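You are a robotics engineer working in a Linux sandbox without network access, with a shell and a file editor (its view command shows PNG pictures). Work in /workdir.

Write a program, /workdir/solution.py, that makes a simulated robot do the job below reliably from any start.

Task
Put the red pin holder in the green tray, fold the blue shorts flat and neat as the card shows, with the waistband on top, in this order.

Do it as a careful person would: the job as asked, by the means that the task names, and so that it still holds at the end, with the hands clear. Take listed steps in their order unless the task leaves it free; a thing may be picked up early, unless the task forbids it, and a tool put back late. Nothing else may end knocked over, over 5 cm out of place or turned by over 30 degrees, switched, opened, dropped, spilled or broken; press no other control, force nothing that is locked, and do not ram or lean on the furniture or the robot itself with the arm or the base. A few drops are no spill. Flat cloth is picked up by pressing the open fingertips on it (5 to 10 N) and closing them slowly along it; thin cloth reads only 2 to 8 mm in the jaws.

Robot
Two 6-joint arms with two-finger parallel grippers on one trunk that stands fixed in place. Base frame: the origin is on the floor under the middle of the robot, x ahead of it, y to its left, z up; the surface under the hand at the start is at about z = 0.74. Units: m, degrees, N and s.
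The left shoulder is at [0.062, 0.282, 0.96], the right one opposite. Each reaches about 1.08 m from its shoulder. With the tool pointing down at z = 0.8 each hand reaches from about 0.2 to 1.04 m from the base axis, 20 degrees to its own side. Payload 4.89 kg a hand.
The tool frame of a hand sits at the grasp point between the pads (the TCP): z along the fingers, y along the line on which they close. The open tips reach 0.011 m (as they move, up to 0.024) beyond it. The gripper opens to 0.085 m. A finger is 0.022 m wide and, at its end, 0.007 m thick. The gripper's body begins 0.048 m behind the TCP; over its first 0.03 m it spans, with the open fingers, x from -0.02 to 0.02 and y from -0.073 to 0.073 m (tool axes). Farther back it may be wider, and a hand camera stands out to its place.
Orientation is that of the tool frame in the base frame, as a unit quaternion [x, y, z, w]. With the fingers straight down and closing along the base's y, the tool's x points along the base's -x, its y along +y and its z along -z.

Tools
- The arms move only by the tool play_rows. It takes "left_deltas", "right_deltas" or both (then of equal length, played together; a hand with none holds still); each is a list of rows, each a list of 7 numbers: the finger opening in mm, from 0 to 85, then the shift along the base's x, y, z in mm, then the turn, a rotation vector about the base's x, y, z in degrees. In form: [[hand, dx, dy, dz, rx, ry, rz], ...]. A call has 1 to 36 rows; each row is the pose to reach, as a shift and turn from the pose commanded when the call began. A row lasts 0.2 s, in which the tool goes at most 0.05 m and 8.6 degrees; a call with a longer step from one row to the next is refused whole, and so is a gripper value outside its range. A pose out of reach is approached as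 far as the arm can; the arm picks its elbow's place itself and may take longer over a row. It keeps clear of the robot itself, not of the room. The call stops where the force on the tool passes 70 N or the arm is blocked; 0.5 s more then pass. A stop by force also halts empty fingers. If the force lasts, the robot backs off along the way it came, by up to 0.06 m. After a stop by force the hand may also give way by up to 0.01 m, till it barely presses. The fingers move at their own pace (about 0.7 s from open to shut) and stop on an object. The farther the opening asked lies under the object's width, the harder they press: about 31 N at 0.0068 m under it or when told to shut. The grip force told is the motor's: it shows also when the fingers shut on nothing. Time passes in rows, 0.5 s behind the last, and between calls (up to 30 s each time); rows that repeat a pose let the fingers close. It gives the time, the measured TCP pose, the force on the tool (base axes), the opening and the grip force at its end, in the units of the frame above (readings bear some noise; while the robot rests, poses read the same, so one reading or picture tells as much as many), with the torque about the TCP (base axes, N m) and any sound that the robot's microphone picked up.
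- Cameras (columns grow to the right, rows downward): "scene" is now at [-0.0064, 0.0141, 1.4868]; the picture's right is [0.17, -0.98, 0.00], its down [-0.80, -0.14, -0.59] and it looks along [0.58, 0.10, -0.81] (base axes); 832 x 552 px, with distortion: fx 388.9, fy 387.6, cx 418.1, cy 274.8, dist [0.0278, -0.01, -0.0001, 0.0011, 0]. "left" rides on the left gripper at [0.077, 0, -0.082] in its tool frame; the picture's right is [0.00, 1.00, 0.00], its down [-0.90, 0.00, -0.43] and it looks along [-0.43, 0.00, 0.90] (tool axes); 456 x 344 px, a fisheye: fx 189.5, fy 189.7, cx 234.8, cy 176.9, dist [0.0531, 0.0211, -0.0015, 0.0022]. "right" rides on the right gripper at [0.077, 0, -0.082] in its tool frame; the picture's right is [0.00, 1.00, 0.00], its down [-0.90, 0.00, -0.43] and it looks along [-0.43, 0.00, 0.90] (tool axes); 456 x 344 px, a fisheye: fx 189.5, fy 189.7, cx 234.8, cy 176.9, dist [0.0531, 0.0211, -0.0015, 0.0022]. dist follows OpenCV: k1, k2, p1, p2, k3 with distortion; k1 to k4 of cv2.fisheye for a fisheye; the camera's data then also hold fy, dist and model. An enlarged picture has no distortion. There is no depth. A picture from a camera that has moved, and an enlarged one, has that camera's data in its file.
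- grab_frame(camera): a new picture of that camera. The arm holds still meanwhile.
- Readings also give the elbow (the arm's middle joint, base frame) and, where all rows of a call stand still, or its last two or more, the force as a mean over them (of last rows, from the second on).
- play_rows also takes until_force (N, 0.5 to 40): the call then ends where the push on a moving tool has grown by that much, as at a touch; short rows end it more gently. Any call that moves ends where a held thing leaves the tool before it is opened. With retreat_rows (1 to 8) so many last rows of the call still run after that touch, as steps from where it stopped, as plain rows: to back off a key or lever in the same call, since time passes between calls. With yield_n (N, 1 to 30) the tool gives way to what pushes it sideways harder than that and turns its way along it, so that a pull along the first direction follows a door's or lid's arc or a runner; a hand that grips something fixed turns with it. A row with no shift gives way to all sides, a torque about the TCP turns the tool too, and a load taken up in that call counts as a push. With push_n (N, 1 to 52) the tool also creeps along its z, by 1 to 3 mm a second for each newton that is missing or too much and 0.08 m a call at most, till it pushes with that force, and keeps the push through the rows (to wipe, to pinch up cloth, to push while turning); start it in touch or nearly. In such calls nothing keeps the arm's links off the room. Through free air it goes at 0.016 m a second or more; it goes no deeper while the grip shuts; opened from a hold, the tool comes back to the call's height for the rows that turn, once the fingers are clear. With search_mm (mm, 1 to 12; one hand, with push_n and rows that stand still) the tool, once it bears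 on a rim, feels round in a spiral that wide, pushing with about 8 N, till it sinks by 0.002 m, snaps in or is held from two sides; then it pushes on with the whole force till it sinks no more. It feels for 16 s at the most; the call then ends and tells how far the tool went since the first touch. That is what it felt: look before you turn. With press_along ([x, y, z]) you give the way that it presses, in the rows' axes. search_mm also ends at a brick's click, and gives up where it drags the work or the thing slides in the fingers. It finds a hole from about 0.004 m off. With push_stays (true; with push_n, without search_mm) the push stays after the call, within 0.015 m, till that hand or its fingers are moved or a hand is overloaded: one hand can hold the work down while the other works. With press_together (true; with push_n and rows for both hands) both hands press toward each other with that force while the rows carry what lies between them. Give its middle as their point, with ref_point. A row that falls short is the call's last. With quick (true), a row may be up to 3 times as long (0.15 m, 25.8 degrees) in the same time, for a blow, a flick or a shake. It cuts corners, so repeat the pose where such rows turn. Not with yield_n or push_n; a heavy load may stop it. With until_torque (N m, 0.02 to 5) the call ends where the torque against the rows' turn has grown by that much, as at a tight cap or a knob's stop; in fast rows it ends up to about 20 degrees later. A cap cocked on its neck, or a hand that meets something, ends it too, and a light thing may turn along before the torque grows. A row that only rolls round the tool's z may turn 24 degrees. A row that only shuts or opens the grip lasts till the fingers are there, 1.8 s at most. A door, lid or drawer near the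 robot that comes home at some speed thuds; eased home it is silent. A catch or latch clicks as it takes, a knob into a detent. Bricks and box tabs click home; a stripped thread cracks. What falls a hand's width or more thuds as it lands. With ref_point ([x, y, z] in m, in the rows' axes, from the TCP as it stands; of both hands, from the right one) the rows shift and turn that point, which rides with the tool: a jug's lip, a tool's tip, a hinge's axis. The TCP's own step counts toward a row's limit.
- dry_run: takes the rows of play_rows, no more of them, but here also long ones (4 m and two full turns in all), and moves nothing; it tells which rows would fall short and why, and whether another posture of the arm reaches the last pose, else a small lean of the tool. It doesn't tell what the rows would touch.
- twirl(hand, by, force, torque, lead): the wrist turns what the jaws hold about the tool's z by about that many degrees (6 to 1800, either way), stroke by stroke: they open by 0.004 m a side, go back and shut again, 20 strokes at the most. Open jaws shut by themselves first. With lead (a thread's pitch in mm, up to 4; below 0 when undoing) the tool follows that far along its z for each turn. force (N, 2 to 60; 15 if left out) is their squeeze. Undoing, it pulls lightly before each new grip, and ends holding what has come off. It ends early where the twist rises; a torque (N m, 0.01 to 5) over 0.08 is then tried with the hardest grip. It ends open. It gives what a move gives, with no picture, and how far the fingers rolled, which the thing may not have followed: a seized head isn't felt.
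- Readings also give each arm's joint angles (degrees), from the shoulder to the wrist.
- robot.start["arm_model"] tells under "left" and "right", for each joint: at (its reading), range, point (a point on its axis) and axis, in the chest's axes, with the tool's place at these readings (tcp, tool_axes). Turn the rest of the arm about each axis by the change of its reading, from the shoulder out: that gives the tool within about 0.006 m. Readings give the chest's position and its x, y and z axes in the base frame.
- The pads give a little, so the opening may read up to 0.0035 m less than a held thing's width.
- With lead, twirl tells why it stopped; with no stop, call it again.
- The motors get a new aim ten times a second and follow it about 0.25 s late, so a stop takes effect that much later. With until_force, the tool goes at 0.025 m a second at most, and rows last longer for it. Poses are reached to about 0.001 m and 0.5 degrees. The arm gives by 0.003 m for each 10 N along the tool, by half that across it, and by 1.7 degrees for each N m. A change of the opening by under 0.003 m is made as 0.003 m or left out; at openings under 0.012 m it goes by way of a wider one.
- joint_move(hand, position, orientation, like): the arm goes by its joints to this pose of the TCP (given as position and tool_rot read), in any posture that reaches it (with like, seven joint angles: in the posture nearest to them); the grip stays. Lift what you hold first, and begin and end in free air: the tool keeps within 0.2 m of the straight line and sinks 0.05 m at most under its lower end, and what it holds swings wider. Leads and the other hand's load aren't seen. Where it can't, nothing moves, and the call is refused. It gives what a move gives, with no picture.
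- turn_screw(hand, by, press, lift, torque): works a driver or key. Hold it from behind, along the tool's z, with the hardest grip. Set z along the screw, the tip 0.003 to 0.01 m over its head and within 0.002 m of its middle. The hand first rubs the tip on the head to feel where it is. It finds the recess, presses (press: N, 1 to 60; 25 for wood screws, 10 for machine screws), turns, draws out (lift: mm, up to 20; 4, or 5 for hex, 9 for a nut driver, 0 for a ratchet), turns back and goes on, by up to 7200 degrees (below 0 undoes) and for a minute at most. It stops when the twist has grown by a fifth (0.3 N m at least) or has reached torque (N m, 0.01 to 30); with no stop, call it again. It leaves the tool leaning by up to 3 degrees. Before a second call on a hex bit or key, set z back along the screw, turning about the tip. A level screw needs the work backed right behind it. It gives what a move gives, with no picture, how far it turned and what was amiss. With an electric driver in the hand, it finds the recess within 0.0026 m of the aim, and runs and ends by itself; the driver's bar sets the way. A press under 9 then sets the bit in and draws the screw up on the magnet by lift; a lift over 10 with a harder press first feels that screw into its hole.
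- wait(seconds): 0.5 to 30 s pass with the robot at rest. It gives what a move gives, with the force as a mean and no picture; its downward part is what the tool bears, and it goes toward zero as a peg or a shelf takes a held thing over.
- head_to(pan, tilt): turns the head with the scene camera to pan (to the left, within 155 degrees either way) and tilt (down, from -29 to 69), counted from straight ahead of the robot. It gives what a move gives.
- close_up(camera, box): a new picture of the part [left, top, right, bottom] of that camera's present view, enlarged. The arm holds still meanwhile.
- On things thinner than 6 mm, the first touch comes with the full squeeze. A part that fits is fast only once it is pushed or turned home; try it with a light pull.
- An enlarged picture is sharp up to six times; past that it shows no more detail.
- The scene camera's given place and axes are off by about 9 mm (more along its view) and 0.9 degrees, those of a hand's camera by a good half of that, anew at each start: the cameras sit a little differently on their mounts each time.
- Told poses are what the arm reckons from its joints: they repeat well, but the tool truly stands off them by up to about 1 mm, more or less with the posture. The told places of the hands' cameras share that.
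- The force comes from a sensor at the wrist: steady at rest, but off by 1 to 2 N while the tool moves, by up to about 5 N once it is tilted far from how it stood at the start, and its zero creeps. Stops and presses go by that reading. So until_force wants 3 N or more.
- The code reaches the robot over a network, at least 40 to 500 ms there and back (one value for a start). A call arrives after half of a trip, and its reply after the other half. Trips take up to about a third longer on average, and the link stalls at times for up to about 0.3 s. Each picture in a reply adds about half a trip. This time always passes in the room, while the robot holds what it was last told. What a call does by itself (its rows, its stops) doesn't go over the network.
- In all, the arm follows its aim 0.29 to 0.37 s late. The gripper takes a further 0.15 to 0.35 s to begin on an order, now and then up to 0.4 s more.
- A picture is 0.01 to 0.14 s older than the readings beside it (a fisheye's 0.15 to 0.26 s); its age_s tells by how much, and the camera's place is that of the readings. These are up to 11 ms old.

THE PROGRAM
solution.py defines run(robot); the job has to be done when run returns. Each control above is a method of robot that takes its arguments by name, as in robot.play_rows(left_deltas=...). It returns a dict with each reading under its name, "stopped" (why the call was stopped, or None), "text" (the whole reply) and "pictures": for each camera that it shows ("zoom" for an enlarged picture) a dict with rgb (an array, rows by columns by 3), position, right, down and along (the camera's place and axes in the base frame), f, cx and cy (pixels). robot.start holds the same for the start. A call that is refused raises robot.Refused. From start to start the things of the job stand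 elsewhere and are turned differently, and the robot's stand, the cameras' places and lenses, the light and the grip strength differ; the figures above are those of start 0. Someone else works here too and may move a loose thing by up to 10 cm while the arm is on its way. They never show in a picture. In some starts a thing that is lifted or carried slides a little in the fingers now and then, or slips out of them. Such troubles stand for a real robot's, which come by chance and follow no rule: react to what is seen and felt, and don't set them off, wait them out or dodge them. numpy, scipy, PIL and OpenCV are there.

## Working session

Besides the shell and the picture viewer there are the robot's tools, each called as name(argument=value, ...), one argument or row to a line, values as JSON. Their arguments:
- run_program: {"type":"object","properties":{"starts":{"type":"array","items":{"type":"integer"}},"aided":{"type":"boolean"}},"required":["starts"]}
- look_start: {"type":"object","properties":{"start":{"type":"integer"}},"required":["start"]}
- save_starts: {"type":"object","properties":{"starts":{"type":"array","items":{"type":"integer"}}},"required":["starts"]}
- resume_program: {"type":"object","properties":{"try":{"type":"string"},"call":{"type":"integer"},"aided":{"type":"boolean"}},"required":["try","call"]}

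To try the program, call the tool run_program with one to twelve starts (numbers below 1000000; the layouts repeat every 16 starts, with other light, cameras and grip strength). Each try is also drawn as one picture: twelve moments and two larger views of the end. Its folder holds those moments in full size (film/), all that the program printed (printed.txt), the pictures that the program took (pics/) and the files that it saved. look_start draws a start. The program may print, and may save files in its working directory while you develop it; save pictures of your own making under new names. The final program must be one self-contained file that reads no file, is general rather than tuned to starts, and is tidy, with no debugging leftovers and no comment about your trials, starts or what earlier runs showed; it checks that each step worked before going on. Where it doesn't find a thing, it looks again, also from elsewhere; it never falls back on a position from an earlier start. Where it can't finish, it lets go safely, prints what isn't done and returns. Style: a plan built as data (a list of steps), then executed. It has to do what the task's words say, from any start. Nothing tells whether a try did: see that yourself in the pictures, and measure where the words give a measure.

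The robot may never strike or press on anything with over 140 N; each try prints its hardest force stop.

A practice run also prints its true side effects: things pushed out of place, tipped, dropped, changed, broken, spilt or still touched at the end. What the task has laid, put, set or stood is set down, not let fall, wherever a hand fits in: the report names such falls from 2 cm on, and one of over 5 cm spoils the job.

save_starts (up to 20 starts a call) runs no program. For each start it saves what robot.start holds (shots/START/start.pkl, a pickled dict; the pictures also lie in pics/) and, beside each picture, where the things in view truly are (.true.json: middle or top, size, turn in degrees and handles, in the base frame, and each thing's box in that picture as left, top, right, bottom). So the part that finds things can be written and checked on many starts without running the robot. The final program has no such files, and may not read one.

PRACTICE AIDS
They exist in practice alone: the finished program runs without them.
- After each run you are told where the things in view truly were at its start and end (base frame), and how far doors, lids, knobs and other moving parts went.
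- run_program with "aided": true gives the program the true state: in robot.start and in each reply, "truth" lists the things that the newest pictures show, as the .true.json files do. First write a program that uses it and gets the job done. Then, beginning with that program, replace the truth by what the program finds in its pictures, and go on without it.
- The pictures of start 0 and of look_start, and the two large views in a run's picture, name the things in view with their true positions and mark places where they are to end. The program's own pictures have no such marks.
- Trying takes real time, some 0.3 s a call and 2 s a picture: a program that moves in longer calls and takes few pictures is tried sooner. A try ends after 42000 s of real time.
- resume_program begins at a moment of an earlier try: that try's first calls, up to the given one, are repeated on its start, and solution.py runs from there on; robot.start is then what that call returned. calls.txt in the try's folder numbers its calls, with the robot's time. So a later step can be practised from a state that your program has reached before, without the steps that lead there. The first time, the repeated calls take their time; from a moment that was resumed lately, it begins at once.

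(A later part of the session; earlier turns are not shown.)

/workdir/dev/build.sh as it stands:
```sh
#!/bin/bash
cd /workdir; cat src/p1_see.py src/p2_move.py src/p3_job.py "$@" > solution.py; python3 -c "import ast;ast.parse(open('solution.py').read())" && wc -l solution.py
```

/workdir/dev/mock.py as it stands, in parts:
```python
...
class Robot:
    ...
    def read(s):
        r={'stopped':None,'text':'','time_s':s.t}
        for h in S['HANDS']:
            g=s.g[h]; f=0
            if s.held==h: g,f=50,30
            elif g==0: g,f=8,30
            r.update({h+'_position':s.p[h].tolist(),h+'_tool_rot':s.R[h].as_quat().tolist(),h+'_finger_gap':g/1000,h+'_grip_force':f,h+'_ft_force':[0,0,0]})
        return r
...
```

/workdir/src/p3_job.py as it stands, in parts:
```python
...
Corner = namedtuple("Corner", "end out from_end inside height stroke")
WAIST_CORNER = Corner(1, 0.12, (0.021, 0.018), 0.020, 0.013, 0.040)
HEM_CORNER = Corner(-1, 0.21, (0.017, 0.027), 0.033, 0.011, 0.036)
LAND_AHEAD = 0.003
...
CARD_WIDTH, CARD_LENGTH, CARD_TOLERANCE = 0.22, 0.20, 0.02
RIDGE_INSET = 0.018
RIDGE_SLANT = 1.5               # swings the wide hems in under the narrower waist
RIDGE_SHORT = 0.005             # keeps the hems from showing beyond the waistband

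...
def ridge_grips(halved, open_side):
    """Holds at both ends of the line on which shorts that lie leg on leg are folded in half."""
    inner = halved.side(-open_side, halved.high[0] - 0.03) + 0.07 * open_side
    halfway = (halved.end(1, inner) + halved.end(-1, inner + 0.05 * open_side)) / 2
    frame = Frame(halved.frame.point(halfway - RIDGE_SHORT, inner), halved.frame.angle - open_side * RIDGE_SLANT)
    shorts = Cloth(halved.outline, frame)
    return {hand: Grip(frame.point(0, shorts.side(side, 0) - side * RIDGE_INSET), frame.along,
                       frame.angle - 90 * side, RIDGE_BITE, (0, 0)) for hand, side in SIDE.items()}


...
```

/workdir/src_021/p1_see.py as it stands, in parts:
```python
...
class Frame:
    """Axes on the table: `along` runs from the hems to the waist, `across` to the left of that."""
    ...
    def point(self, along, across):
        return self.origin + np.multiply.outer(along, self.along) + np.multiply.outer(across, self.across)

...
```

run_program(
  starts=[700,701,702,703,704,705,707,708,709,710,711,714],
  aided=true,
)

```text
start 700: the program ran to its end; ended at 97 s after 57 calls; force stops 0; side effects: none; picture: runs/022_start700/film.png
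truly, at the start (base frame, m): red pin holder middle [0.829, -0.295, 0.758], turned 56.0 degrees; green tray top [0.641, 0.367, 0.744], turned -72.0 degrees; blue shorts middle [0.695, -0.057, 0.743], its own corners (two of the hem, then the upper outer ends) [[0.551, 0.207, 0.748], [0.481, -0.268, 0.748], [0.854, -0.23, 0.748], [0.896, 0.059, 0.752]], the middle of its top edge [0.876, -0.084, 0.742], 100% lying open; green tray middle [0.641, 0.367, 0.752], turned -72.0 degrees
truly, at the end (base frame, m): red pin holder middle [0.645, 0.368, 0.762], turned 56.0 degrees; green tray top [0.641, 0.367, 0.744], turned -72.0 degrees; blue shorts middle [0.647, 0.07, 0.746], its own corners (two of the hem, then the upper outer ends) [[0.468, 0.209, 0.743], [0.476, 0.201, 0.754], [0.825, 0.098, 0.763], [0.828, 0.106, 0.747]], the middle of its top edge [0.826, -0.035, 0.749], 51% lying open
Done: the folded shorts are 0.232 m wide and 0.374 m long.
real 1300 s

start 701: the program ran to its end; ended at 79 s after 43 calls; force stops 0; side effects: none; picture: runs/022_start701/film.png
truly, at the start (base frame, m): red pin holder middle [0.583, -0.306, 0.758], turned 96.0 degrees; green tray top [0.617, 0.427, 0.744], turned -70.0 degrees; blue shorts middle [0.703, 0.031, 0.743], its own corners (two of the hem, then the upper outer ends) [[0.505, 0.257, 0.748], [0.54, -0.222, 0.748], [0.896, -0.103, 0.748], [0.874, 0.188, 0.752]], the middle of its top edge [0.886, 0.044, 0.742], 100% lying open; green tray middle [0.617, 0.427, 0.752], turned -70.0 degrees
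truly, at the end (base frame, m): red pin holder middle [0.62, 0.426, 0.762], turned 97.0 degrees; green tray top [0.617, 0.427, 0.744], turned -70.0 degrees; blue shorts middle [0.638, -0.095, 0.746], its own corners (two of the hem, then the upper outer ends) [[0.459, -0.228, 0.754], [0.456, -0.218, 0.742], [0.818, -0.131, 0.743], [0.815, -0.133, 0.759]], the middle of its top edge [0.821, 0.002, 0.758], 53% lying open; green tray middle [0.617, 0.427, 0.752], turned -70.0 degrees
Done: the folded shorts are 0.238 m wide and 0.375 m long.
real 1226 s

start 702: the program ran to its end; ended at 112 s after 55 calls; force stops 0; side effects: none; picture: runs/022_start702/film.png
truly, at the start (base frame, m): red pin holder middle [0.818, -0.18, 0.758], turned -12.0 degrees; green tray top [0.816, 0.411, 0.744], turned -90.0 degrees; blue shorts middle [0.751, 0.074, 0.743], its own corners (two of the hem, then the upper outer ends) [[0.565, 0.31, 0.748], [0.574, -0.169, 0.748], [0.936, -0.07, 0.748], [0.93, 0.222, 0.751]], the middle of its top edge [0.934, 0.078, 0.742], 100% lying open
truly, at the end (base frame, m): red pin holder middle [0.82, 0.409, 0.762], turned -17.0 degrees; green tray top [0.816, 0.411, 0.744], turned -90.0 degrees; blue shorts middle [0.694, -0.063, 0.746], its own corners (two of the hem, then the upper outer ends) [[0.514, -0.194, 0.754], [0.512, -0.185, 0.742], [0.874, -0.099, 0.743], [0.87, -0.105, 0.758]], the middle of its top edge [0.877, 0.029, 0.76], 53% lying open
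Done: the folded shorts are 0.237 m wide and 0.374 m long.
real 1349 s

start 703: the program ran to its end; ended at 109 s after 57 calls; force stops 0; side effects: none; picture: runs/022_start703/film.png
truly, at the start (base frame, m): red pin holder middle [0.884, -0.362, 0.758], turned 19.0 degrees; green tray top [0.705, 0.488, 0.744], turned -76.0 degrees; blue shorts middle [0.71, 0.141, 0.743], its own corners (two of the hem, then the upper outer ends) [[0.519, 0.373, 0.748], [0.539, -0.106, 0.748], [0.899, 0.001, 0.748], [0.886, 0.293, 0.752]], the middle of its top edge [0.893, 0.149, 0.742], 100% lying open; green tray middle [0.705, 0.488, 0.752], turned -76.0 degrees
truly, at the end (base frame, m): red pin holder middle [0.708, 0.487, 0.762], turned 11.0 degrees; green tray top [0.705, 0.488, 0.744], turned -76.0 degrees; blue shorts middle [0.685, -0.055, 0.746], its own corners (two of the hem, then the upper outer ends) [[0.514, -0.192, 0.758], [0.506, -0.182, 0.742], [0.868, -0.085, 0.744], [0.86, -0.094, 0.756]], the middle of its top edge [0.866, 0.039, 0.762], 53% lying open; green tray middle [0.705, 0.488, 0.752], turned -76.0 degrees
put the pin holder in the tray: a move was stopped (stopped in row 9 (right hand): the held thing left the tool; the commanded pose is now the measured one)
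Done: the folded shorts are 0.235 m wide and 0.373 m long.
real 1353 s

start 704: the program ran to its end; ended at 64 s after 37 calls; force stops 0; side effects: none; picture: runs/022_start704/film.png
truly, at the start (base frame, m): red pin holder middle [0.605, -0.266, 0.758], turned -45.0 degrees; green tray top [0.486, 0.463, 0.744], turned -79.0 degrees; blue shorts middle [0.547, 0.08, 0.743], its own corners (two of the hem, then the upper outer ends) [[0.366, 0.32, 0.748], [0.365, -0.16, 0.748], [0.729, -0.068, 0.748], [0.729, 0.224, 0.752]], the middle of its top edge [0.73, 0.08, 0.742], 100% lying open; green tray middle [0.486, 0.463, 0.752], turned -79.0 degrees; folding card middle [0.881, 0.085, 0.873], turned -89.0 degrees
truly, at the end (base frame, m): red pin holder middle [0.492, 0.461, 0.762], turned -46.0 degrees; green tray top [0.486, 0.463, 0.744], turned -79.0 degrees; blue shorts middle [0.551, -0.036, 0.746], its own corners (two of the hem, then the upper outer ends) [[0.369, -0.163, 0.754], [0.367, -0.157, 0.742], [0.731, -0.073, 0.743], [0.727, -0.078, 0.758]], the middle of its top edge [0.734, 0.055, 0.76], 53% lying open; green tray middle [0.486, 0.463, 0.752], turned -79.0 degrees
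Done: the folded shorts are 0.232 m wide and 0.372 m long.
real 1051 s

start 705: the program ran to its end; ended at 67 s after 37 calls; force stops 0; side effects: none; picture: runs/022_start705/film.png
truly, at the start (base frame, m): red pin holder middle [0.81, -0.385, 0.758], turned 114.0 degrees; green tray top [0.689, 0.296, 0.744], turned -57.0 degrees; blue shorts middle [0.584, -0.073, 0.743], its own corners (two of the hem, then the upper outer ends) [[0.414, 0.175, 0.748], [0.392, -0.304, 0.748], [0.759, -0.229, 0.748], [0.773, 0.063, 0.752]], the middle of its top edge [0.767, -0.082, 0.742], 100% lying open; green tray middle [0.689, 0.296, 0.752], turned -57.0 degrees
truly, at the end (base frame, m): red pin holder middle [0.69, 0.293, 0.762], turned 114.0 degrees; green tray top [0.689, 0.296, 0.744], turned -57.0 degrees; blue shorts middle [0.593, 0.031, 0.746], its own corners (two of the hem, then the upper outer ends) [[0.416, 0.175, 0.742], [0.42, 0.165, 0.757], [0.768, 0.055, 0.761], [0.775, 0.061, 0.746]], the middle of its top edge [0.769, -0.078, 0.751], 51% lying open
Done: the folded shorts are 0.234 m wide and 0.373 m long.
real 962 s

start 707: the program ran to its end; ended at 126 s after 69 calls; force stops 0; side effects: none; picture: runs/022_start707/film.png
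truly, at the start (base frame, m): red pin holder middle [0.834, -0.552, 0.758], turned -67.0 degrees; green tray top [0.759, 0.307, 0.744], turned -115.0 degrees; blue shorts middle [0.737, -0.089, 0.743], its own corners (two of the hem, then the upper outer ends) [[0.569, 0.16, 0.748], [0.543, -0.318, 0.748], [0.91, -0.245, 0.753], [0.924, 0.045, 0.758]], the middle of its top edge [0.918, -0.099, 0.749], 100% lying open; green tray middle [0.759, 0.307, 0.752], turned -115.0 degrees
truly, at the end (base frame, m): red pin holder middle [0.763, 0.305, 0.762], turned -72.0 degrees; green tray top [0.759, 0.307, 0.744], turned -115.0 degrees; blue shorts middle [0.687, -0.178, 0.746], its own corners (two of the hem, then the upper outer ends) [[0.507, -0.305, 0.755], [0.503, -0.296, 0.742], [0.868, -0.213, 0.744], [0.863, -0.224, 0.757]], the middle of its top edge [0.871, -0.09, 0.761], 54% lying open
put the pin holder in the tray: a move was stopped (stopped in row 5 (right hand): the held thing left the tool; the commanded pose is now the measured one)
Done: the folded shorts are 0.237 m wide and 0.372 m long.
real 1314 s

start 708: the program ran to its end; ended at 95 s after 55 calls; force stops 0; side effects: none; picture: runs/022_start708/film.png
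truly, at the start (base frame, m): red pin holder middle [0.735, -0.261, 0.758], turned -48.0 degrees; green tray top [0.76, 0.371, 0.744], turned -115.0 degrees; blue shorts middle [0.701, 0.002, 0.743], its own corners (two of the hem, then the upper outer ends) [[0.578, 0.276, 0.748], [0.471, -0.192, 0.748], [0.846, -0.182, 0.748], [0.911, 0.103, 0.751]], the middle of its top edge [0.88, -0.038, 0.742], 100% lying open; green tray middle [0.76, 0.371, 0.752], turned -115.0 degrees; tissue paper pack middle [1.035, 0.41, 0.752], turned -92.0 degrees
truly, at the end (base frame, m): red pin holder middle [0.764, 0.37, 0.762], turned -52.0 degrees; green tray top [0.76, 0.371, 0.744], turned -115.0 degrees; blue shorts middle [0.641, -0.054, 0.746], its own corners (two of the hem, then the upper outer ends) [[0.462, -0.181, 0.754], [0.454, -0.173, 0.742], [0.821, -0.094, 0.744], [0.814, -0.096, 0.759]], the middle of its top edge [0.826, 0.035, 0.759], 52% lying open
put the pin holder in the tray: the fingers missed the pin holder
Done: the folded shorts are 0.242 m wide and 0.369 m long.
real 1297 s

start 709: the program ran to its end; ended at 115 s after 55 calls; force stops 0; side effects: none; picture: runs/022_start709/film.png
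truly, at the start (base frame, m): red pin holder middle [0.879, -0.487, 0.758], turned -41.0 degrees; green tray top [0.83, 0.261, 0.744], turned -107.0 degrees; blue shorts middle [0.77, -0.152, 0.743], its own corners (two of the hem, then the upper outer ends) [[0.572, 0.074, 0.748], [0.607, -0.405, 0.748], [0.963, -0.286, 0.748], [0.941, 0.005, 0.752]], the middle of its top edge [0.953, -0.139, 0.742], 100% lying open; green tray middle [0.83, 0.261, 0.752], turned -107.0 degrees
truly, at the end (base frame, m): red pin holder middle [0.834, 0.262, 0.762], turned -40.0 degrees; green tray top [0.83, 0.261, 0.744], turned -107.0 degrees; blue shorts middle [0.733, -0.166, 0.746], its own corners (two of the hem, then the upper outer ends) [[0.55, -0.288, 0.755], [0.547, -0.284, 0.742], [0.913, -0.206, 0.744], [0.908, -0.211, 0.758]], the middle of its top edge [0.917, -0.081, 0.762], 52% lying open
Done: the folded shorts are 0.232 m wide and 0.375 m long.
real 1315 s

start 710: the program ran to its end; ended at 98 s after 49 calls; force stops 0; side effects: none; picture: runs/022_start710/film.png
truly, at the start (base frame, m): red pin holder middle [0.709, -0.415, 0.758], turned 62.0 degrees; green tray top [0.629, 0.328, 0.744], turned -98.0 degrees; blue shorts middle [0.548, -0.04, 0.743], its own corners (two of the hem, then the upper outer ends) [[0.342, 0.179, 0.748], [0.394, -0.298, 0.748], [0.746, -0.167, 0.748], [0.713, 0.123, 0.752]], the middle of its top edge [0.73, -0.02, 0.742], 100% lying open; green tray middle [0.629, 0.328, 0.752], turned -98.0 degrees; tissue paper pack middle [0.935, 0.36, 0.752], turned -92.0 degrees; folding card middle [0.917, -0.087, 0.873], turned -81.0 degrees
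truly, at the end (base frame, m): red pin holder middle [0.634, 0.327, 0.762], turned 62.0 degrees; green tray top [0.629, 0.328, 0.744], turned -98.0 degrees; blue shorts middle [0.539, 0.07, 0.746], its own corners (two of the hem, then the upper outer ends) [[0.346, 0.178, 0.742], [0.349, 0.184, 0.754], [0.712, 0.124, 0.761], [0.716, 0.122, 0.745]], the middle of its top edge [0.73, -0.013, 0.756], 52% lying open
Done: the folded shorts are 0.236 m wide and 0.376 m long.
real 1154 s

start 711: the program ran to its end; ended at 105 s after 55 calls; force stops 0; side effects: none; picture: runs/022_start711/film.png
truly, at the start (base frame, m): red pin holder middle [0.914, -0.33, 0.758], turned 86.0 degrees; green tray top [0.772, 0.423, 0.744], turned -61.0 degrees; blue shorts middle [0.736, -0.026, 0.743], its own corners (two of the hem, then the upper outer ends) [[0.564, 0.221, 0.748], [0.546, -0.259, 0.748], [0.913, -0.18, 0.748], [0.923, 0.112, 0.752]], the middle of its top edge [0.919, -0.033, 0.742], 100% lying open; green tray middle [0.772, 0.423, 0.752], turned -61.0 degrees
truly, at the end (base frame, m): red pin holder middle [0.776, 0.423, 0.762], turned 85.0 degrees; green tray top [0.772, 0.423, 0.744], turned -61.0 degrees; blue shorts middle [0.737, -0.153, 0.746], its own corners (two of the hem, then the upper outer ends) [[0.557, -0.282, 0.754], [0.552, -0.275, 0.742], [0.918, -0.189, 0.744], [0.912, -0.19, 0.759]], the middle of its top edge [0.92, -0.06, 0.76], 52% lying open
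Done: the folded shorts are 0.238 m wide and 0.373 m long.
real 1276 s

start 714: the program ran to its end; ended at 111 s after 55 calls; force stops 0; side effects: none; picture: runs/022_start714/film.png
truly, at the start (base frame, m): red pin holder middle [0.933, -0.275, 0.758], turned -171.0 degrees; green tray top [0.823, 0.359, 0.744], turned -81.0 degrees; blue shorts middle [0.823, -0.012, 0.743], its own corners (two of the hem, then the upper outer ends) [[0.642, 0.228, 0.748], [0.642, -0.252, 0.748], [1.006, -0.16, 0.748], [1.005, 0.132, 0.752]], the middle of its top edge [1.006, -0.012, 0.742], 100% lying open; green tray middle [0.823, 0.359, 0.752], turned -81.0 degrees
truly, at the end (base frame, m): red pin holder middle [0.827, 0.36, 0.762], turned -170.0 degrees; green tray top [0.823, 0.359, 0.744], turned -81.0 degrees; blue shorts middle [0.741, 0.104, 0.746], its own corners (two of the hem, then the upper outer ends) [[0.555, 0.224, 0.742], [0.562, 0.232, 0.754], [0.913, 0.144, 0.766], [0.919, 0.139, 0.745]], the middle of its top edge [0.923, 0.014, 0.761], 53% lying open
Done: the folded shorts are 0.241 m wide and 0.371 m long.
real 1341 s
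```

```bash
cd /workdir; python3 dev/land.py 022 | cut -c5-; python3 dev/res.py 022 lay | cut -c1-100
```

```text
start700 (-1, r (0, 10)(0, 0))      hem  -8 waist  -8 bottom moved h -3 w +4 n 1 r 8.0/18 l 2.7/10 | r 7.5/18 l 2.7/10 W 0
start701 (1, l (0, 10)(0, 0))       hem +10 waist  +2 bottom moved h -5 w +1 n 1 l 8.5/7 r 3.1/42 | l 8.2/6 r 3.1/42 W 0
start702 (1, l (0, 20)(0, 0))       hem  +9 waist  +6 bottom moved h -4 w +3 n 1 l 6.5/6 r 3.2/30 | l 6.5/5 r 3.6/31 W 0
start703 (1, l (0, 10)(0, 0))       hem +10 waist  +9 bottom moved h -3 w +2 n 1 l 7.6/4 r 4.3/11 | l 4.3/30 r 4.0/10 W 0
start704 (1, l (0, 0)(0, 0))        hem  +6 waist  +5 bottom moved h -3 w +5 n 1 l 5.3/17 r 3.7/23 | l 4.7/16 r 3.7/24 W 0
start705 (-1, r (0, 0)(0, 0))       hem -10 waist  -6 bottom moved h +0 w -2 n 1 r 7.1/22 l 8.4/17 | r 7.1/22 l 8.1/17 W 0
start707 (1, r (10, 0)(0, 0))       hem  +9 waist +11 bottom moved h -3 w +5 n 1 r 4.8/21 l 3.5/31 | r 4.8/20 l 3.5/31 W 0
start708 (1, l (0, 0)(0, 0))        hem  +8 waist  +2 bottom moved h -5 w +5 n 1 l 4.8/21 r 4.8/8 | l 4.8/21 r 4.0/6 W 0
start709 (1, r (20, 10)(0, 10))     hem  +4 waist  +5 bottom moved h -3 w +4 n 1 r 6.0/4 l 4.0/13 | r 4.0/36 l 4.0/14 W 0
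start710 (-1, r (0, 0)(0, 0))       hem  +6 waist  +2 bottom moved h -1 w -1 n 1 r 8.9/8 l 3.6/30 | r 8.4/8 l 3.6/30 W 0
start711 (1, r (20, 10)(0, 10))     hem  +7 waist  +1 bottom moved h -3 w +6 n 1 r 4.4/30 l 3.3/30 | r 4.4/30 l 3.3/30 W 0
start714 (-1, l (30, 10)(0, 0))     hem  +8 waist  +5 bottom moved h -4 w +5 n 1 l 6.5/4 r 3.6/21 | l 6.5/4 r 3.6/21 W 0
700    lay   side+1 ang -1.5 hem( +8, -8) waist( -3, -8) z h 3,14 w 7,23 top 25 seen 232x374 true No
701    lay   side-1 ang -0.0 hem( +3,+10) waist( -3, +2) z h 2,14 w 3,19 top 23 seen 238x375 true No
702    lay   side-1 ang -0.3 hem( +2, +9) waist( -4, +6) z h 2,14 w 3,18 top 23 seen 237x374 true No
703    lay   side-1 ang +0.6 hem( +8,+10) waist( -8, +9) z h 2,18 w 4,16 top 24 seen 235x373 true No
704    lay   side-1 ang -0.5 hem( +2, +6) waist( -4, +5) z h 2,14 w 3,18 top 23 seen 232x372 true No
705    lay   side+1 ang -2.6 hem( +4,-10) waist( -7, -6) z h 2,17 w 6,21 top 28 seen 234x373 true No
707    lay   side-1 ang -0.9 hem( +4, +9) waist( -5,+11) z h 2,15 w 4,17 top 23 seen 237x372 true No
708    lay   side-1 ang -2.3 hem( +8, +8) waist( -7, +2) z h 2,14 w 4,19 top 22 seen 242x369 true No
709    lay   side-1 ang -1.7 hem( +3, +4) waist( -5, +5) z h 2,15 w 4,18 top 24 seen 232x375 true No
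710    lay   side+1 ang +5.5 hem( +4, +6) waist( -4, +2) z h 2,14 w 5,21 top 23 seen 236x376 true No
711    lay   side-1 ang -1.2 hem( +5, +7) waist( -6, +1) z h 2,14 w 4,19 top 23 seen 238x373 true No
714    lay   side+1 ang +2.2 hem( +7, +8) waist( -6, +5) z h 2,14 w 5,26 top 28 seen 241x371 true No
```

```bash
cd /workdir
python3 - <<'EOF'
p=open('src/p3_job.py').read()
p=p.replace("(0.021, 0.018), 0.020, 0.013, 0.040)","(0.021, 0.018), 0.022, 0.013, 0.040)")
p=p.replace("(0.017, 0.027), 0.033, 0.011, 0.036)","(0.017, 0.027), 0.035, 0.011, 0.031)")
p=p.replace('''RIDGE_SLANT = 1.5               # swings the wide hems in under the narrower waist
RIDGE_SHORT = 0.005 ''','''RIDGE_SHORT = 0.008 ''')
p=p.replace('''    """Holds at both ends of the line on which shorts that lie leg on leg are folded in half."""
''','''    """Holds at both ends of the fold line; its slight slant swings the hems in to the card's width."""
''')
p=p.replace('''    frame = Frame(halved.frame.point(halfway - RIDGE_SHORT, inner), halved.frame.angle - open_side * RIDGE_SLANT)
''','''    slant = np.clip(np.degrees((halved.width - CARD_WIDTH) / halved.length), 1.5, 3.0)
    frame = Frame(halved.frame.point(halfway - RIDGE_SHORT, inner), halved.frame.angle - open_side * slant)
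''')
open('src/p3_job.py','w').write(p)
EOF
dev/build.sh dev/log.py; python3 dev/mock.py 2>&1 | grep -v "^layout" | cut -c1-110 | paste - - - | awk '{print $2,$3,$4,$5,$6,$7,$8,$9,$10,$11,$12,$28,$29,$30,$31,$32}'
```

```text
1194 solution.py
(1, 'left', (0, 0), (0, 0)) at [0.364 0.08 ] Done: calls, cpu 3.1 worst (0.039,
(-1, 'right', (0, 0), (0, 0)) at [ 0.399 -0.065] Done: calls, cpu 3.2 worst (0.009,
[-0.096 -0.001] -1 fold (1, 'left', (0, 0), (0, 0)) at     
154 s, 46 calls, cpu 3.7 worst (0.024, ['move', 'travel', 'hover_over_pin_holder'], [ 0.513 -0.079]  
the folded shorts are 0.229 m wide and 0.196 m long. [0. slide [-0.094 0.009] 13
(1, 'left', (0, 0), (0, 0)) at [0.428 0.042] Done: the cpu 3.2 worst (0.012, ['move',
[-0.034 0.097] -4 fold (1, 'right', (20, 10), (0, 10)) at     
158 s, 46 calls, cpu 4.8 worst (0.012, ['move', 'move_pin_holder', 'carry_out'], ] Done: the folded shorts
127 s, 34 calls, cpu 3.2 worst (0.019, ['move', 'move_pin_holder', 'carry_out'], at [ 0.548 -0.039] 
the folded shorts are 0.230 m wide and 0.195 m long. [0.89, 0.1, 0.81 fold (-1,
the folded shorts are 0.230 m wide and 0.193 m long. [ slide [-0.083 -0.018] 3
(-1, 'right', (0, 0), (0, 0)) at [ 0.448 -0.067] Done: calls, cpu 3.2 worst (0.017,
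[-0.103 0. ] 0 fold (-1, 'right', (0, 30), (0, 0)) long.    
158 s, 46 calls, cpu 4.1 worst (0.01, ['lay_leg_on_leg', 'carry_out', 'run'], at [0.401 0.005]  
the folded shorts are 0.230 m wide and 0.193 m long. [0. slide [-0.071 -0.014] 8
(-1, 'right', (0, 0), (0, 0)) at [ 0.443 -0.05 ] 46 calls, cpu 3.8 worst
[-0.063 -0.003] -4 fold (1, 'left', (0, 10), (0, 0)) at     
137 s, 38 calls, cpu 3.2 worst (0.015, ['lay_leg_on_leg', 'carry_out', 'run'], at [0.508 0.07 ] 
the folded shorts are 0.230 m wide and 0.193 m long. [0.5 slide [-0.015 -0.062] -2
(-1, 'left', (10, 0), (0, 0)) at [0.512 0.073] Done: the cpu 3.8 worst (0.013, ['lay_leg_on_leg',
```

run_program(
  starts=[716,717,718,719,720,722,723,724,727,728,729,731],
  aided=true,
)

```text
start 716: the program ran to its end; ended at 158 s after 75 calls; force stops 0; side effects: none; picture: runs/023_start716/film.png
truly, at the start (base frame, m): red pin holder middle [0.829, -0.295, 0.758], turned 56.0 degrees; green tray top [0.641, 0.367, 0.744], turned -72.0 degrees; blue shorts middle [0.695, -0.057, 0.743], its own corners (two of the hem, then the upper outer ends) [[0.551, 0.207, 0.748], [0.481, -0.268, 0.748], [0.854, -0.23, 0.748], [0.896, 0.059, 0.752]], the middle of its top edge [0.876, -0.084, 0.742], 100% lying open; green tray middle [0.641, 0.367, 0.752], turned -72.0 degrees
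truly, at the end (base frame, m): red pin holder middle [0.644, 0.368, 0.762], turned 55.0 degrees; green tray top [0.641, 0.367, 0.744], turned -72.0 degrees; blue shorts middle [0.582, 0.082, 0.749], its own corners (two of the hem, then the upper outer ends) [[0.687, 0.192, 0.748], [0.659, 0.202, 0.742], [0.674, 0.119, 0.762], [0.682, 0.107, 0.748]], the middle of its top edge [0.667, -0.024, 0.756], 32% lying open
Done: the folded shorts are 0.237 m wide and 0.195 m long.
real 1923 s

start 717: the program ran to its end; ended at 141 s after 63 calls; force stops 0; side effects: none; picture: runs/023_start717/film.png
truly, at the start (base frame, m): red pin holder middle [0.583, -0.306, 0.758], turned 96.0 degrees; green tray top [0.617, 0.427, 0.744], turned -70.0 degrees; blue shorts middle [0.703, 0.031, 0.743], its own corners (two of the hem, then the upper outer ends) [[0.505, 0.257, 0.748], [0.54, -0.222, 0.748], [0.896, -0.103, 0.748], [0.874, 0.188, 0.752]], the middle of its top edge [0.886, 0.044, 0.742], 100% lying open; green tray middle [0.617, 0.427, 0.752], turned -70.0 degrees; paper bag pack middle [1.035, -0.36, 0.755], turned -88.0 degrees; folding card middle [1.006, 0.05, 0.873], turned -86.0 degrees
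truly, at the end (base frame, m): red pin holder middle [0.621, 0.427, 0.762], turned 98.0 degrees; green tray top [0.617, 0.427, 0.744], turned -70.0 degrees; blue shorts middle [0.576, -0.085, 0.749], its own corners (two of the hem, then the upper outer ends) [[0.652, -0.195, 0.741], [0.67, -0.208, 0.749], [0.673, -0.129, 0.749], [0.663, -0.118, 0.764]], the middle of its top edge [0.671, 0.015, 0.75], 30% lying open; green tray middle [0.617, 0.427, 0.752], turned -70.0 degrees
Done: the folded shorts are 0.224 m wide and 0.197 m long.
real 1965 s

start 718: the program ran to its end; ended at 174 s after 75 calls; force stops 0; side effects: none; picture: runs/023_start718/film.png
truly, at the start (base frame, m): red pin holder middle [0.818, -0.18, 0.758], turned -12.0 degrees; green tray top [0.816, 0.411, 0.744], turned -90.0 degrees; blue shorts middle [0.751, 0.074, 0.743], its own corners (two of the hem, then the upper outer ends) [[0.565, 0.31, 0.748], [0.574, -0.169, 0.748], [0.936, -0.07, 0.748], [0.93, 0.222, 0.751]], the middle of its top edge [0.934, 0.078, 0.742], 100% lying open; green tray middle [0.816, 0.411, 0.752], turned -90.0 degrees
truly, at the end (base frame, m): red pin holder middle [0.82, 0.41, 0.762], turned -12.0 degrees; green tray top [0.816, 0.411, 0.744], turned -90.0 degrees; blue shorts middle [0.596, 0.178, 0.749], its own corners (two of the hem, then the upper outer ends) [[0.684, 0.297, 0.749], [0.656, 0.299, 0.742], [0.693, 0.215, 0.765], [0.699, 0.216, 0.746]], the middle of its top edge [0.698, 0.083, 0.755], 31% lying open
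Done: the folded shorts are 0.222 m wide and 0.205 m long.
real 1895 s

start 719: the program ran to its end; ended at 160 s after 75 calls; force stops 0; side effects: none; picture: runs/023_start719/film.png
truly, at the start (base frame, m): red pin holder middle [0.884, -0.362, 0.758], turned 19.0 degrees; green tray top [0.705, 0.488, 0.744], turned -76.0 degrees; blue shorts middle [0.71, 0.141, 0.743], its own corners (two of the hem, then the upper outer ends) [[0.519, 0.373, 0.748], [0.539, -0.106, 0.748], [0.899, 0.001, 0.748], [0.886, 0.293, 0.752]], the middle of its top edge [0.893, 0.149, 0.742], 100% lying open; green tray middle [0.705, 0.488, 0.752], turned -76.0 degrees
truly, at the end (base frame, m): red pin holder middle [0.709, 0.489, 0.762], turned 18.0 degrees; green tray top [0.705, 0.488, 0.744], turned -76.0 degrees; blue shorts middle [0.637, 0.191, 0.749], its own corners (two of the hem, then the upper outer ends) [[0.728, 0.311, 0.752], [0.707, 0.319, 0.746], [0.727, 0.233, 0.761], [0.731, 0.225, 0.748]], the middle of its top edge [0.733, 0.098, 0.756], 32% lying open; green tray middle [0.705, 0.488, 0.752], turned -76.0 degrees
Done: the folded shorts are 0.234 m wide and 0.195 m long.
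real 1810 s

start 720: the program ran to its end; ended at 140 s after 57 calls; force stops 0; side effects: none; picture: runs/023_start720/film.png
truly, at the start (base frame, m): red pin holder middle [0.605, -0.266, 0.758], turned -45.0 degrees; green tray top [0.486, 0.463, 0.744], turned -79.0 degrees; blue shorts middle [0.547, 0.08, 0.743], its own corners (two of the hem, then the upper outer ends) [[0.366, 0.32, 0.748], [0.365, -0.16, 0.748], [0.729, -0.068, 0.748], [0.729, 0.224, 0.752]], the middle of its top edge [0.73, 0.08, 0.742], 100% lying open; green tray middle [0.486, 0.463, 0.752], turned -79.0 degrees; folding card middle [0.881, 0.085, 0.873], turned -89.0 degrees; tissue paper pack middle [0.935, 0.51, 0.752], turned -92.0 degrees; paper bag pack middle [0.935, -0.31, 0.755], turned -88.0 degrees
truly, at the end (base frame, m): red pin holder middle [0.489, 0.464, 0.762], turned -45.0 degrees; green tray top [0.486, 0.463, 0.744], turned -79.0 degrees; blue shorts middle [0.488, -0.029, 0.749], its own corners (two of the hem, then the upper outer ends) [[0.58, -0.14, 0.75], [0.594, -0.127, 0.754], [0.587, -0.054, 0.748], [0.579, -0.069, 0.759]], the middle of its top edge [0.571, 0.07, 0.761], 31% lying open; green tray middle [0.486, 0.463, 0.752], turned -79.0 degrees
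Done: the folded shorts are 0.230 m wide and 0.196 m long.
real 1863 s

start 722: the program ran to its end; ended at 171 s after 75 calls; force stops 0; side effects: none; picture: runs/023_start722/film.png
truly, at the start (base frame, m): red pin holder middle [0.71, -0.298, 0.758], turned 135.0 degrees; green tray top [0.666, 0.484, 0.744], turned -55.0 degrees; blue shorts middle [0.678, 0.059, 0.743], its own corners (two of the hem, then the upper outer ends) [[0.492, 0.295, 0.748], [0.502, -0.185, 0.748], [0.864, -0.085, 0.748], [0.857, 0.207, 0.752]], the middle of its top edge [0.861, 0.063, 0.742], 100% lying open; green tray middle [0.666, 0.484, 0.752], turned -55.0 degrees; paper bag pack middle [0.985, -0.31, 0.755], turned -88.0 degrees; folding card middle [1.007, 0.044, 0.873], turned -85.0 degrees
truly, at the end (base frame, m): red pin holder middle [0.668, 0.485, 0.762], turned 139.0 degrees; green tray top [0.666, 0.484, 0.744], turned -55.0 degrees; blue shorts middle [0.547, -0.047, 0.749], its own corners (two of the hem, then the upper outer ends) [[0.645, -0.152, 0.749], [0.659, -0.137, 0.747], [0.649, -0.065, 0.747], [0.642, -0.078, 0.759]], the middle of its top edge [0.622, 0.06, 0.759], 31% lying open; green tray middle [0.666, 0.484, 0.752], turned -55.0 degrees
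Done: the folded shorts are 0.231 m wide and 0.194 m long.
real 1944 s

start 723: the program ran to its end; ended at 224 s after 87 calls; force stops 0; side effects: none; picture: runs/023_start723/film.png
truly, at the start (base frame, m): red pin holder middle [0.834, -0.552, 0.758], turned -67.0 degrees; green tray top [0.759, 0.307, 0.744], turned -115.0 degrees; blue shorts middle [0.737, -0.089, 0.743], its own corners (two of the hem, then the upper outer ends) [[0.569, 0.16, 0.748], [0.543, -0.318, 0.748], [0.91, -0.245, 0.753], [0.924, 0.045, 0.758]], the middle of its top edge [0.918, -0.099, 0.749], 100% lying open; green tray middle [0.759, 0.307, 0.752], turned -115.0 degrees
truly, at the end (base frame, m): red pin holder middle [0.763, 0.305, 0.762], turned -70.0 degrees; green tray top [0.759, 0.307, 0.744], turned -115.0 degrees; blue shorts middle [0.608, -0.185, 0.749], its own corners (two of the hem, then the upper outer ends) [[0.697, -0.292, 0.749], [0.72, -0.273, 0.749], [0.711, -0.205, 0.747], [0.708, -0.219, 0.758]], the middle of its top edge [0.69, -0.081, 0.759], 32% lying open
put the pin holder in the tray: the fingers missed the pin holder
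Done: the folded shorts are 0.232 m wide and 0.201 m long.
real 2032 s

start 724: the program ran to its end; ended at 148 s after 63 calls; force stops 0; side effects: none; picture: runs/023_start724/film.png
truly, at the start (base frame, m): red pin holder middle [0.735, -0.261, 0.758], turned -48.0 degrees; green tray top [0.76, 0.371, 0.744], turned -115.0 degrees; blue shorts middle [0.701, 0.002, 0.743], its own corners (two of the hem, then the upper outer ends) [[0.578, 0.276, 0.748], [0.471, -0.192, 0.748], [0.846, -0.182, 0.748], [0.911, 0.103, 0.751]], the middle of its top edge [0.88, -0.038, 0.742], 100% lying open; green tray middle [0.76, 0.371, 0.752], turned -115.0 degrees
truly, at the end (base frame, m): red pin holder middle [0.762, 0.369, 0.762], turned -49.0 degrees; green tray top [0.76, 0.371, 0.744], turned -115.0 degrees; blue shorts middle [0.575, -0.049, 0.749], its own corners (two of the hem, then the upper outer ends) [[0.657, -0.162, 0.745], [0.676, -0.154, 0.754], [0.675, -0.083, 0.746], [0.67, -0.091, 0.759]], the middle of its top edge [0.667, 0.05, 0.755], 31% lying open
Done: the folded shorts are 0.227 m wide and 0.199 m long.
real 1990 s

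start 727: the program ran to its end; ended at 162 s after 75 calls; force stops 0; side effects: none; picture: runs/023_start727/film.png
truly, at the start (base frame, m): red pin holder middle [0.914, -0.33, 0.758], turned 86.0 degrees; green tray top [0.772, 0.423, 0.744], turned -61.0 degrees; blue shorts middle [0.736, -0.026, 0.743], its own corners (two of the hem, then the upper outer ends) [[0.564, 0.221, 0.748], [0.546, -0.259, 0.748], [0.913, -0.18, 0.748], [0.923, 0.112, 0.752]], the middle of its top edge [0.919, -0.033, 0.742], 100% lying open; green tray middle [0.772, 0.423, 0.752], turned -61.0 degrees
truly, at the end (base frame, m): red pin holder middle [0.776, 0.425, 0.762], turned 81.0 degrees; green tray top [0.772, 0.423, 0.744], turned -61.0 degrees; blue shorts middle [0.675, -0.146, 0.749], its own corners (two of the hem, then the upper outer ends) [[0.76, -0.261, 0.741], [0.775, -0.259, 0.748], [0.77, -0.173, 0.749], [0.764, -0.177, 0.763]], the middle of its top edge [0.757, -0.043, 0.756], 31% lying open
Done: the folded shorts are 0.231 m wide and 0.190 m long.
real 2017 s

start 728: the program ran to its end; ended at 130 s after 57 calls; force stops 0; side effects: none; picture: runs/023_start728/film.png
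truly, at the start (base frame, m): red pin holder middle [0.69, -0.43, 0.758], turned -101.0 degrees; green tray top [0.524, 0.309, 0.744], turned -98.0 degrees; blue shorts middle [0.589, -0.093, 0.743], its own corners (two of the hem, then the upper outer ends) [[0.425, 0.159, 0.748], [0.392, -0.32, 0.748], [0.761, -0.253, 0.748], [0.781, 0.038, 0.752]], the middle of its top edge [0.772, -0.106, 0.742], 100% lying open; green tray middle [0.524, 0.309, 0.752], turned -98.0 degrees; folding card middle [0.891, -0.136, 0.873], turned -99.0 degrees
truly, at the end (base frame, m): red pin holder middle [0.527, 0.308, 0.762], turned -100.0 degrees; green tray top [0.524, 0.309, 0.744], turned -98.0 degrees; blue shorts middle [0.519, 0.017, 0.749], its own corners (two of the hem, then the upper outer ends) [[0.638, 0.102, 0.747], [0.614, 0.12, 0.742], [0.621, 0.036, 0.761], [0.629, 0.023, 0.746]], the middle of its top edge [0.589, -0.102, 0.756], 32% lying open
Done: the folded shorts are 0.231 m wide and 0.200 m long.
real 1797 s

start 729: the program ran to its end; ended at 142 s after 63 calls; force stops 0; side effects: none; picture: runs/023_start729/film.png
truly, at the start (base frame, m): red pin holder middle [0.812, -0.385, 0.758], turned -174.0 degrees; green tray top [0.618, 0.301, 0.744], turned -104.0 degrees; blue shorts middle [0.713, -0.059, 0.743], its own corners (two of the hem, then the upper outer ends) [[0.547, 0.192, 0.748], [0.518, -0.287, 0.748], [0.886, -0.217, 0.748], [0.904, 0.074, 0.751]], the middle of its top edge [0.896, -0.07, 0.742], 100% lying open; green tray middle [0.618, 0.301, 0.752], turned -104.0 degrees; tissue paper pack middle [1.035, 0.36, 0.752], turned -92.0 degrees
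truly, at the end (base frame, m): red pin holder middle [0.623, 0.302, 0.762], turned -173.0 degrees; green tray top [0.618, 0.301, 0.744], turned -104.0 degrees; blue shorts middle [0.562, 0.05, 0.749], its own corners (two of the hem, then the upper outer ends) [[0.662, 0.162, 0.754], [0.637, 0.174, 0.747], [0.652, 0.095, 0.76], [0.659, 0.078, 0.748]], the middle of its top edge [0.651, -0.05, 0.757], 32% lying open
Done: the folded shorts are 0.236 m wide and 0.196 m long.
real 1851 s

start 731: the program ran to its end; ended at 177 s after 75 calls; force stops 0; side effects: none; picture: runs/023_start731/film.png
truly, at the start (base frame, m): red pin holder middle [0.74, -0.312, 0.758], turned -28.0 degrees; green tray top [0.663, 0.395, 0.744], turned -53.0 degrees; blue shorts middle [0.638, 0.025, 0.743], its own corners (two of the hem, then the upper outer ends) [[0.432, 0.244, 0.748], [0.483, -0.233, 0.748], [0.835, -0.103, 0.748], [0.804, 0.188, 0.752]], the middle of its top edge [0.82, 0.044, 0.742], 100% lying open; green tray middle [0.663, 0.395, 0.752], turned -53.0 degrees
truly, at the end (base frame, m): red pin holder middle [0.665, 0.395, 0.762], turned -27.0 degrees; green tray top [0.663, 0.395, 0.744], turned -53.0 degrees; blue shorts middle [0.527, -0.099, 0.749], its own corners (two of the hem, then the upper outer ends) [[0.612, -0.218, 0.748], [0.63, -0.209, 0.754], [0.624, -0.126, 0.748], [0.617, -0.132, 0.762]], the middle of its top edge [0.61, 0.005, 0.756], 31% lying open
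Done: the folded shorts are 0.235 m wide and 0.191 m long.
real 2012 s
```

```bash
cd /workdir; python3 dev/res.py 023 lay,press | sed 's/ true None//'; python3 dev/size.py 023 | cut -c1-62
```

```text
716    lay   side+1 ang -1.5 hem( +6, +1) waist( -5, +1) z h 2,18 w 6,25 top 25 seen 231x376 t90
716    press side+1 ang -4.7 hem(-29, +8) waist( -9,+11) z h 8, 2 w 8,22 top 24 hem-waist -12 seen 237x195 t153
717    lay   side-1 ang -1.3 hem( +7,-13) waist( -8,-12) z h 2,12 w 4,21 top 28 seen 231x378 t69
717    press side-1 ang +0.3 hem(-18,-13) waist(-10,-11) z h 9, 1 w 9,24 top 30 hem-waist  -7 seen 224x197 t136
718    lay   side+1 ang +3.8 hem( +7,-12) waist( +1, -8) z h 3,13 w 6,26 top 34 seen 230x371 t100
718    press side+1 ang -0.3 hem(-28, +2) waist( -6, -1) z h 9, 2 w 6,25 top 30 hem-waist -26 seen 222x205 t167
719    lay   side+1 ang +1.8 hem( +3, -0) waist( -5, -5) z h 2,17 w 5,23 top 23 seen 233x373 t91
719    press side+1 ang +2.4 hem(-21, +9) waist( -4, +8) z h12, 6 w 8,21 top 25 hem-waist  -8 seen 234x195 t153
720    lay   side-1 ang -0.6 hem( +2, +1) waist( -7, +5) z h 2,17 w 3,17 top 23 seen 236x375 t68
720    press side-1 ang +6.8 hem(-15,+11) waist(-10,+14) z h14,10 w 8,19 top 25 hem-waist  -5 seen 230x196 t134
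722    lay   side-1 ang +2.4 hem( +6, -2) waist( -6, +7) z h 2,16 w 3,18 top 24 seen 238x372 t98
722    press side-1 ang+10.3 hem(-16,+12) waist( -9,+12) z h 7, 9 w 7,19 top 24 hem-waist  -7 seen 231x194 t164
723    lay   side-1 ang -1.7 hem( +3, +4) waist( -5, +6) z h 2,17 w 4,17 top 23 seen 237x373 t143
723    press side-1 ang +8.6 hem(-26,+15) waist( -5,+13) z h 9, 9 w 7,18 top 23 hem-waist -12 seen 232x201 t216
724    lay   side-1 ang -0.3 hem( +4, -0) waist( -2, -1) z h 2,17 w 4,19 top 23 seen 228x374 t75
724    press side-1 ang +2.9 hem(-19, +7) waist( -5, +8) z h14, 5 w 6,19 top 24 hem-waist -10 seen 227x199 t141
727    lay   side-1 ang -2.0 hem( +0, +0) waist( -7, -3) z h 2,16 w 4,23 top 26 seen 233x376 t90
727    press side-1 ang +4.3 hem(-15, +1) waist( -6, +4) z h 8, 1 w 9,23 top 26 hem-waist  -6 seen 231x190 t155
728    lay   side+1 ang -4.5 hem( +4, +2) waist( -5, +2) z h 2,16 w 6,21 top 26 seen 238x376 t60
728    press side+1 ang-14.2 hem(-28,+12) waist(-11,+11) z h 7, 2 w 6,21 top 28 hem-waist -19 seen 231x200 t124
729    lay   side+1 ang +1.2 hem( +8, +4) waist( -1, +1) z h 2,16 w 6,23 top 23 seen 233x373 t72
729    press side+1 ang -2.4 hem(-25,+11) waist( -8,+17) z h14, 7 w 8,20 top 24 hem-waist  -9 seen 236x196 t135
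731    lay   side-1 ang -2.2 hem( +4, -0) waist( -6, +1) z h 2,16 w 4,19 top 22 seen 236x370 t102
731    press side-1 ang +4.4 hem(-19, +8) waist( -7, +5) z h14, 8 w 8,22 top 24 hem-waist  -6 seen 235x191 t170
716 square 238x196 minrect -0.6 237x197 spine -1.5 238x199 fol
717 square 225x197 minrect +0.4 224x196 spine -0.3 226x197 fol
718 square 224x206 minrect +2.3 225x204 spine +0.2 224x206 fol
719 square 235x197 minrect -0.9 234x195 spine -4.0 232x202 fol
720 square 231x197 minrect +0.8 231x197 spine +0.0 231x197 fol
722 square 232x195 minrect +0.8 232x195 spine -0.7 232x196 fol
723 square 234x202 minrect -1.6 231x203 spine -1.8 231x203 fol
724 square 228x200 minrect -1.1 227x201 spine -1.6 228x201 fol
727 square 232x191 minrect -0.0 231x191 spine -1.8 231x194 fol
728 square 232x201 minrect -0.4 231x201 spine -3.5 234x210 fol
729 square 237x197 minrect -0.9 236x195 spine -4.5 236x207 fol
731 square 235x192 minrect -0.9 235x191 spine -2.4 235x196 fol
```

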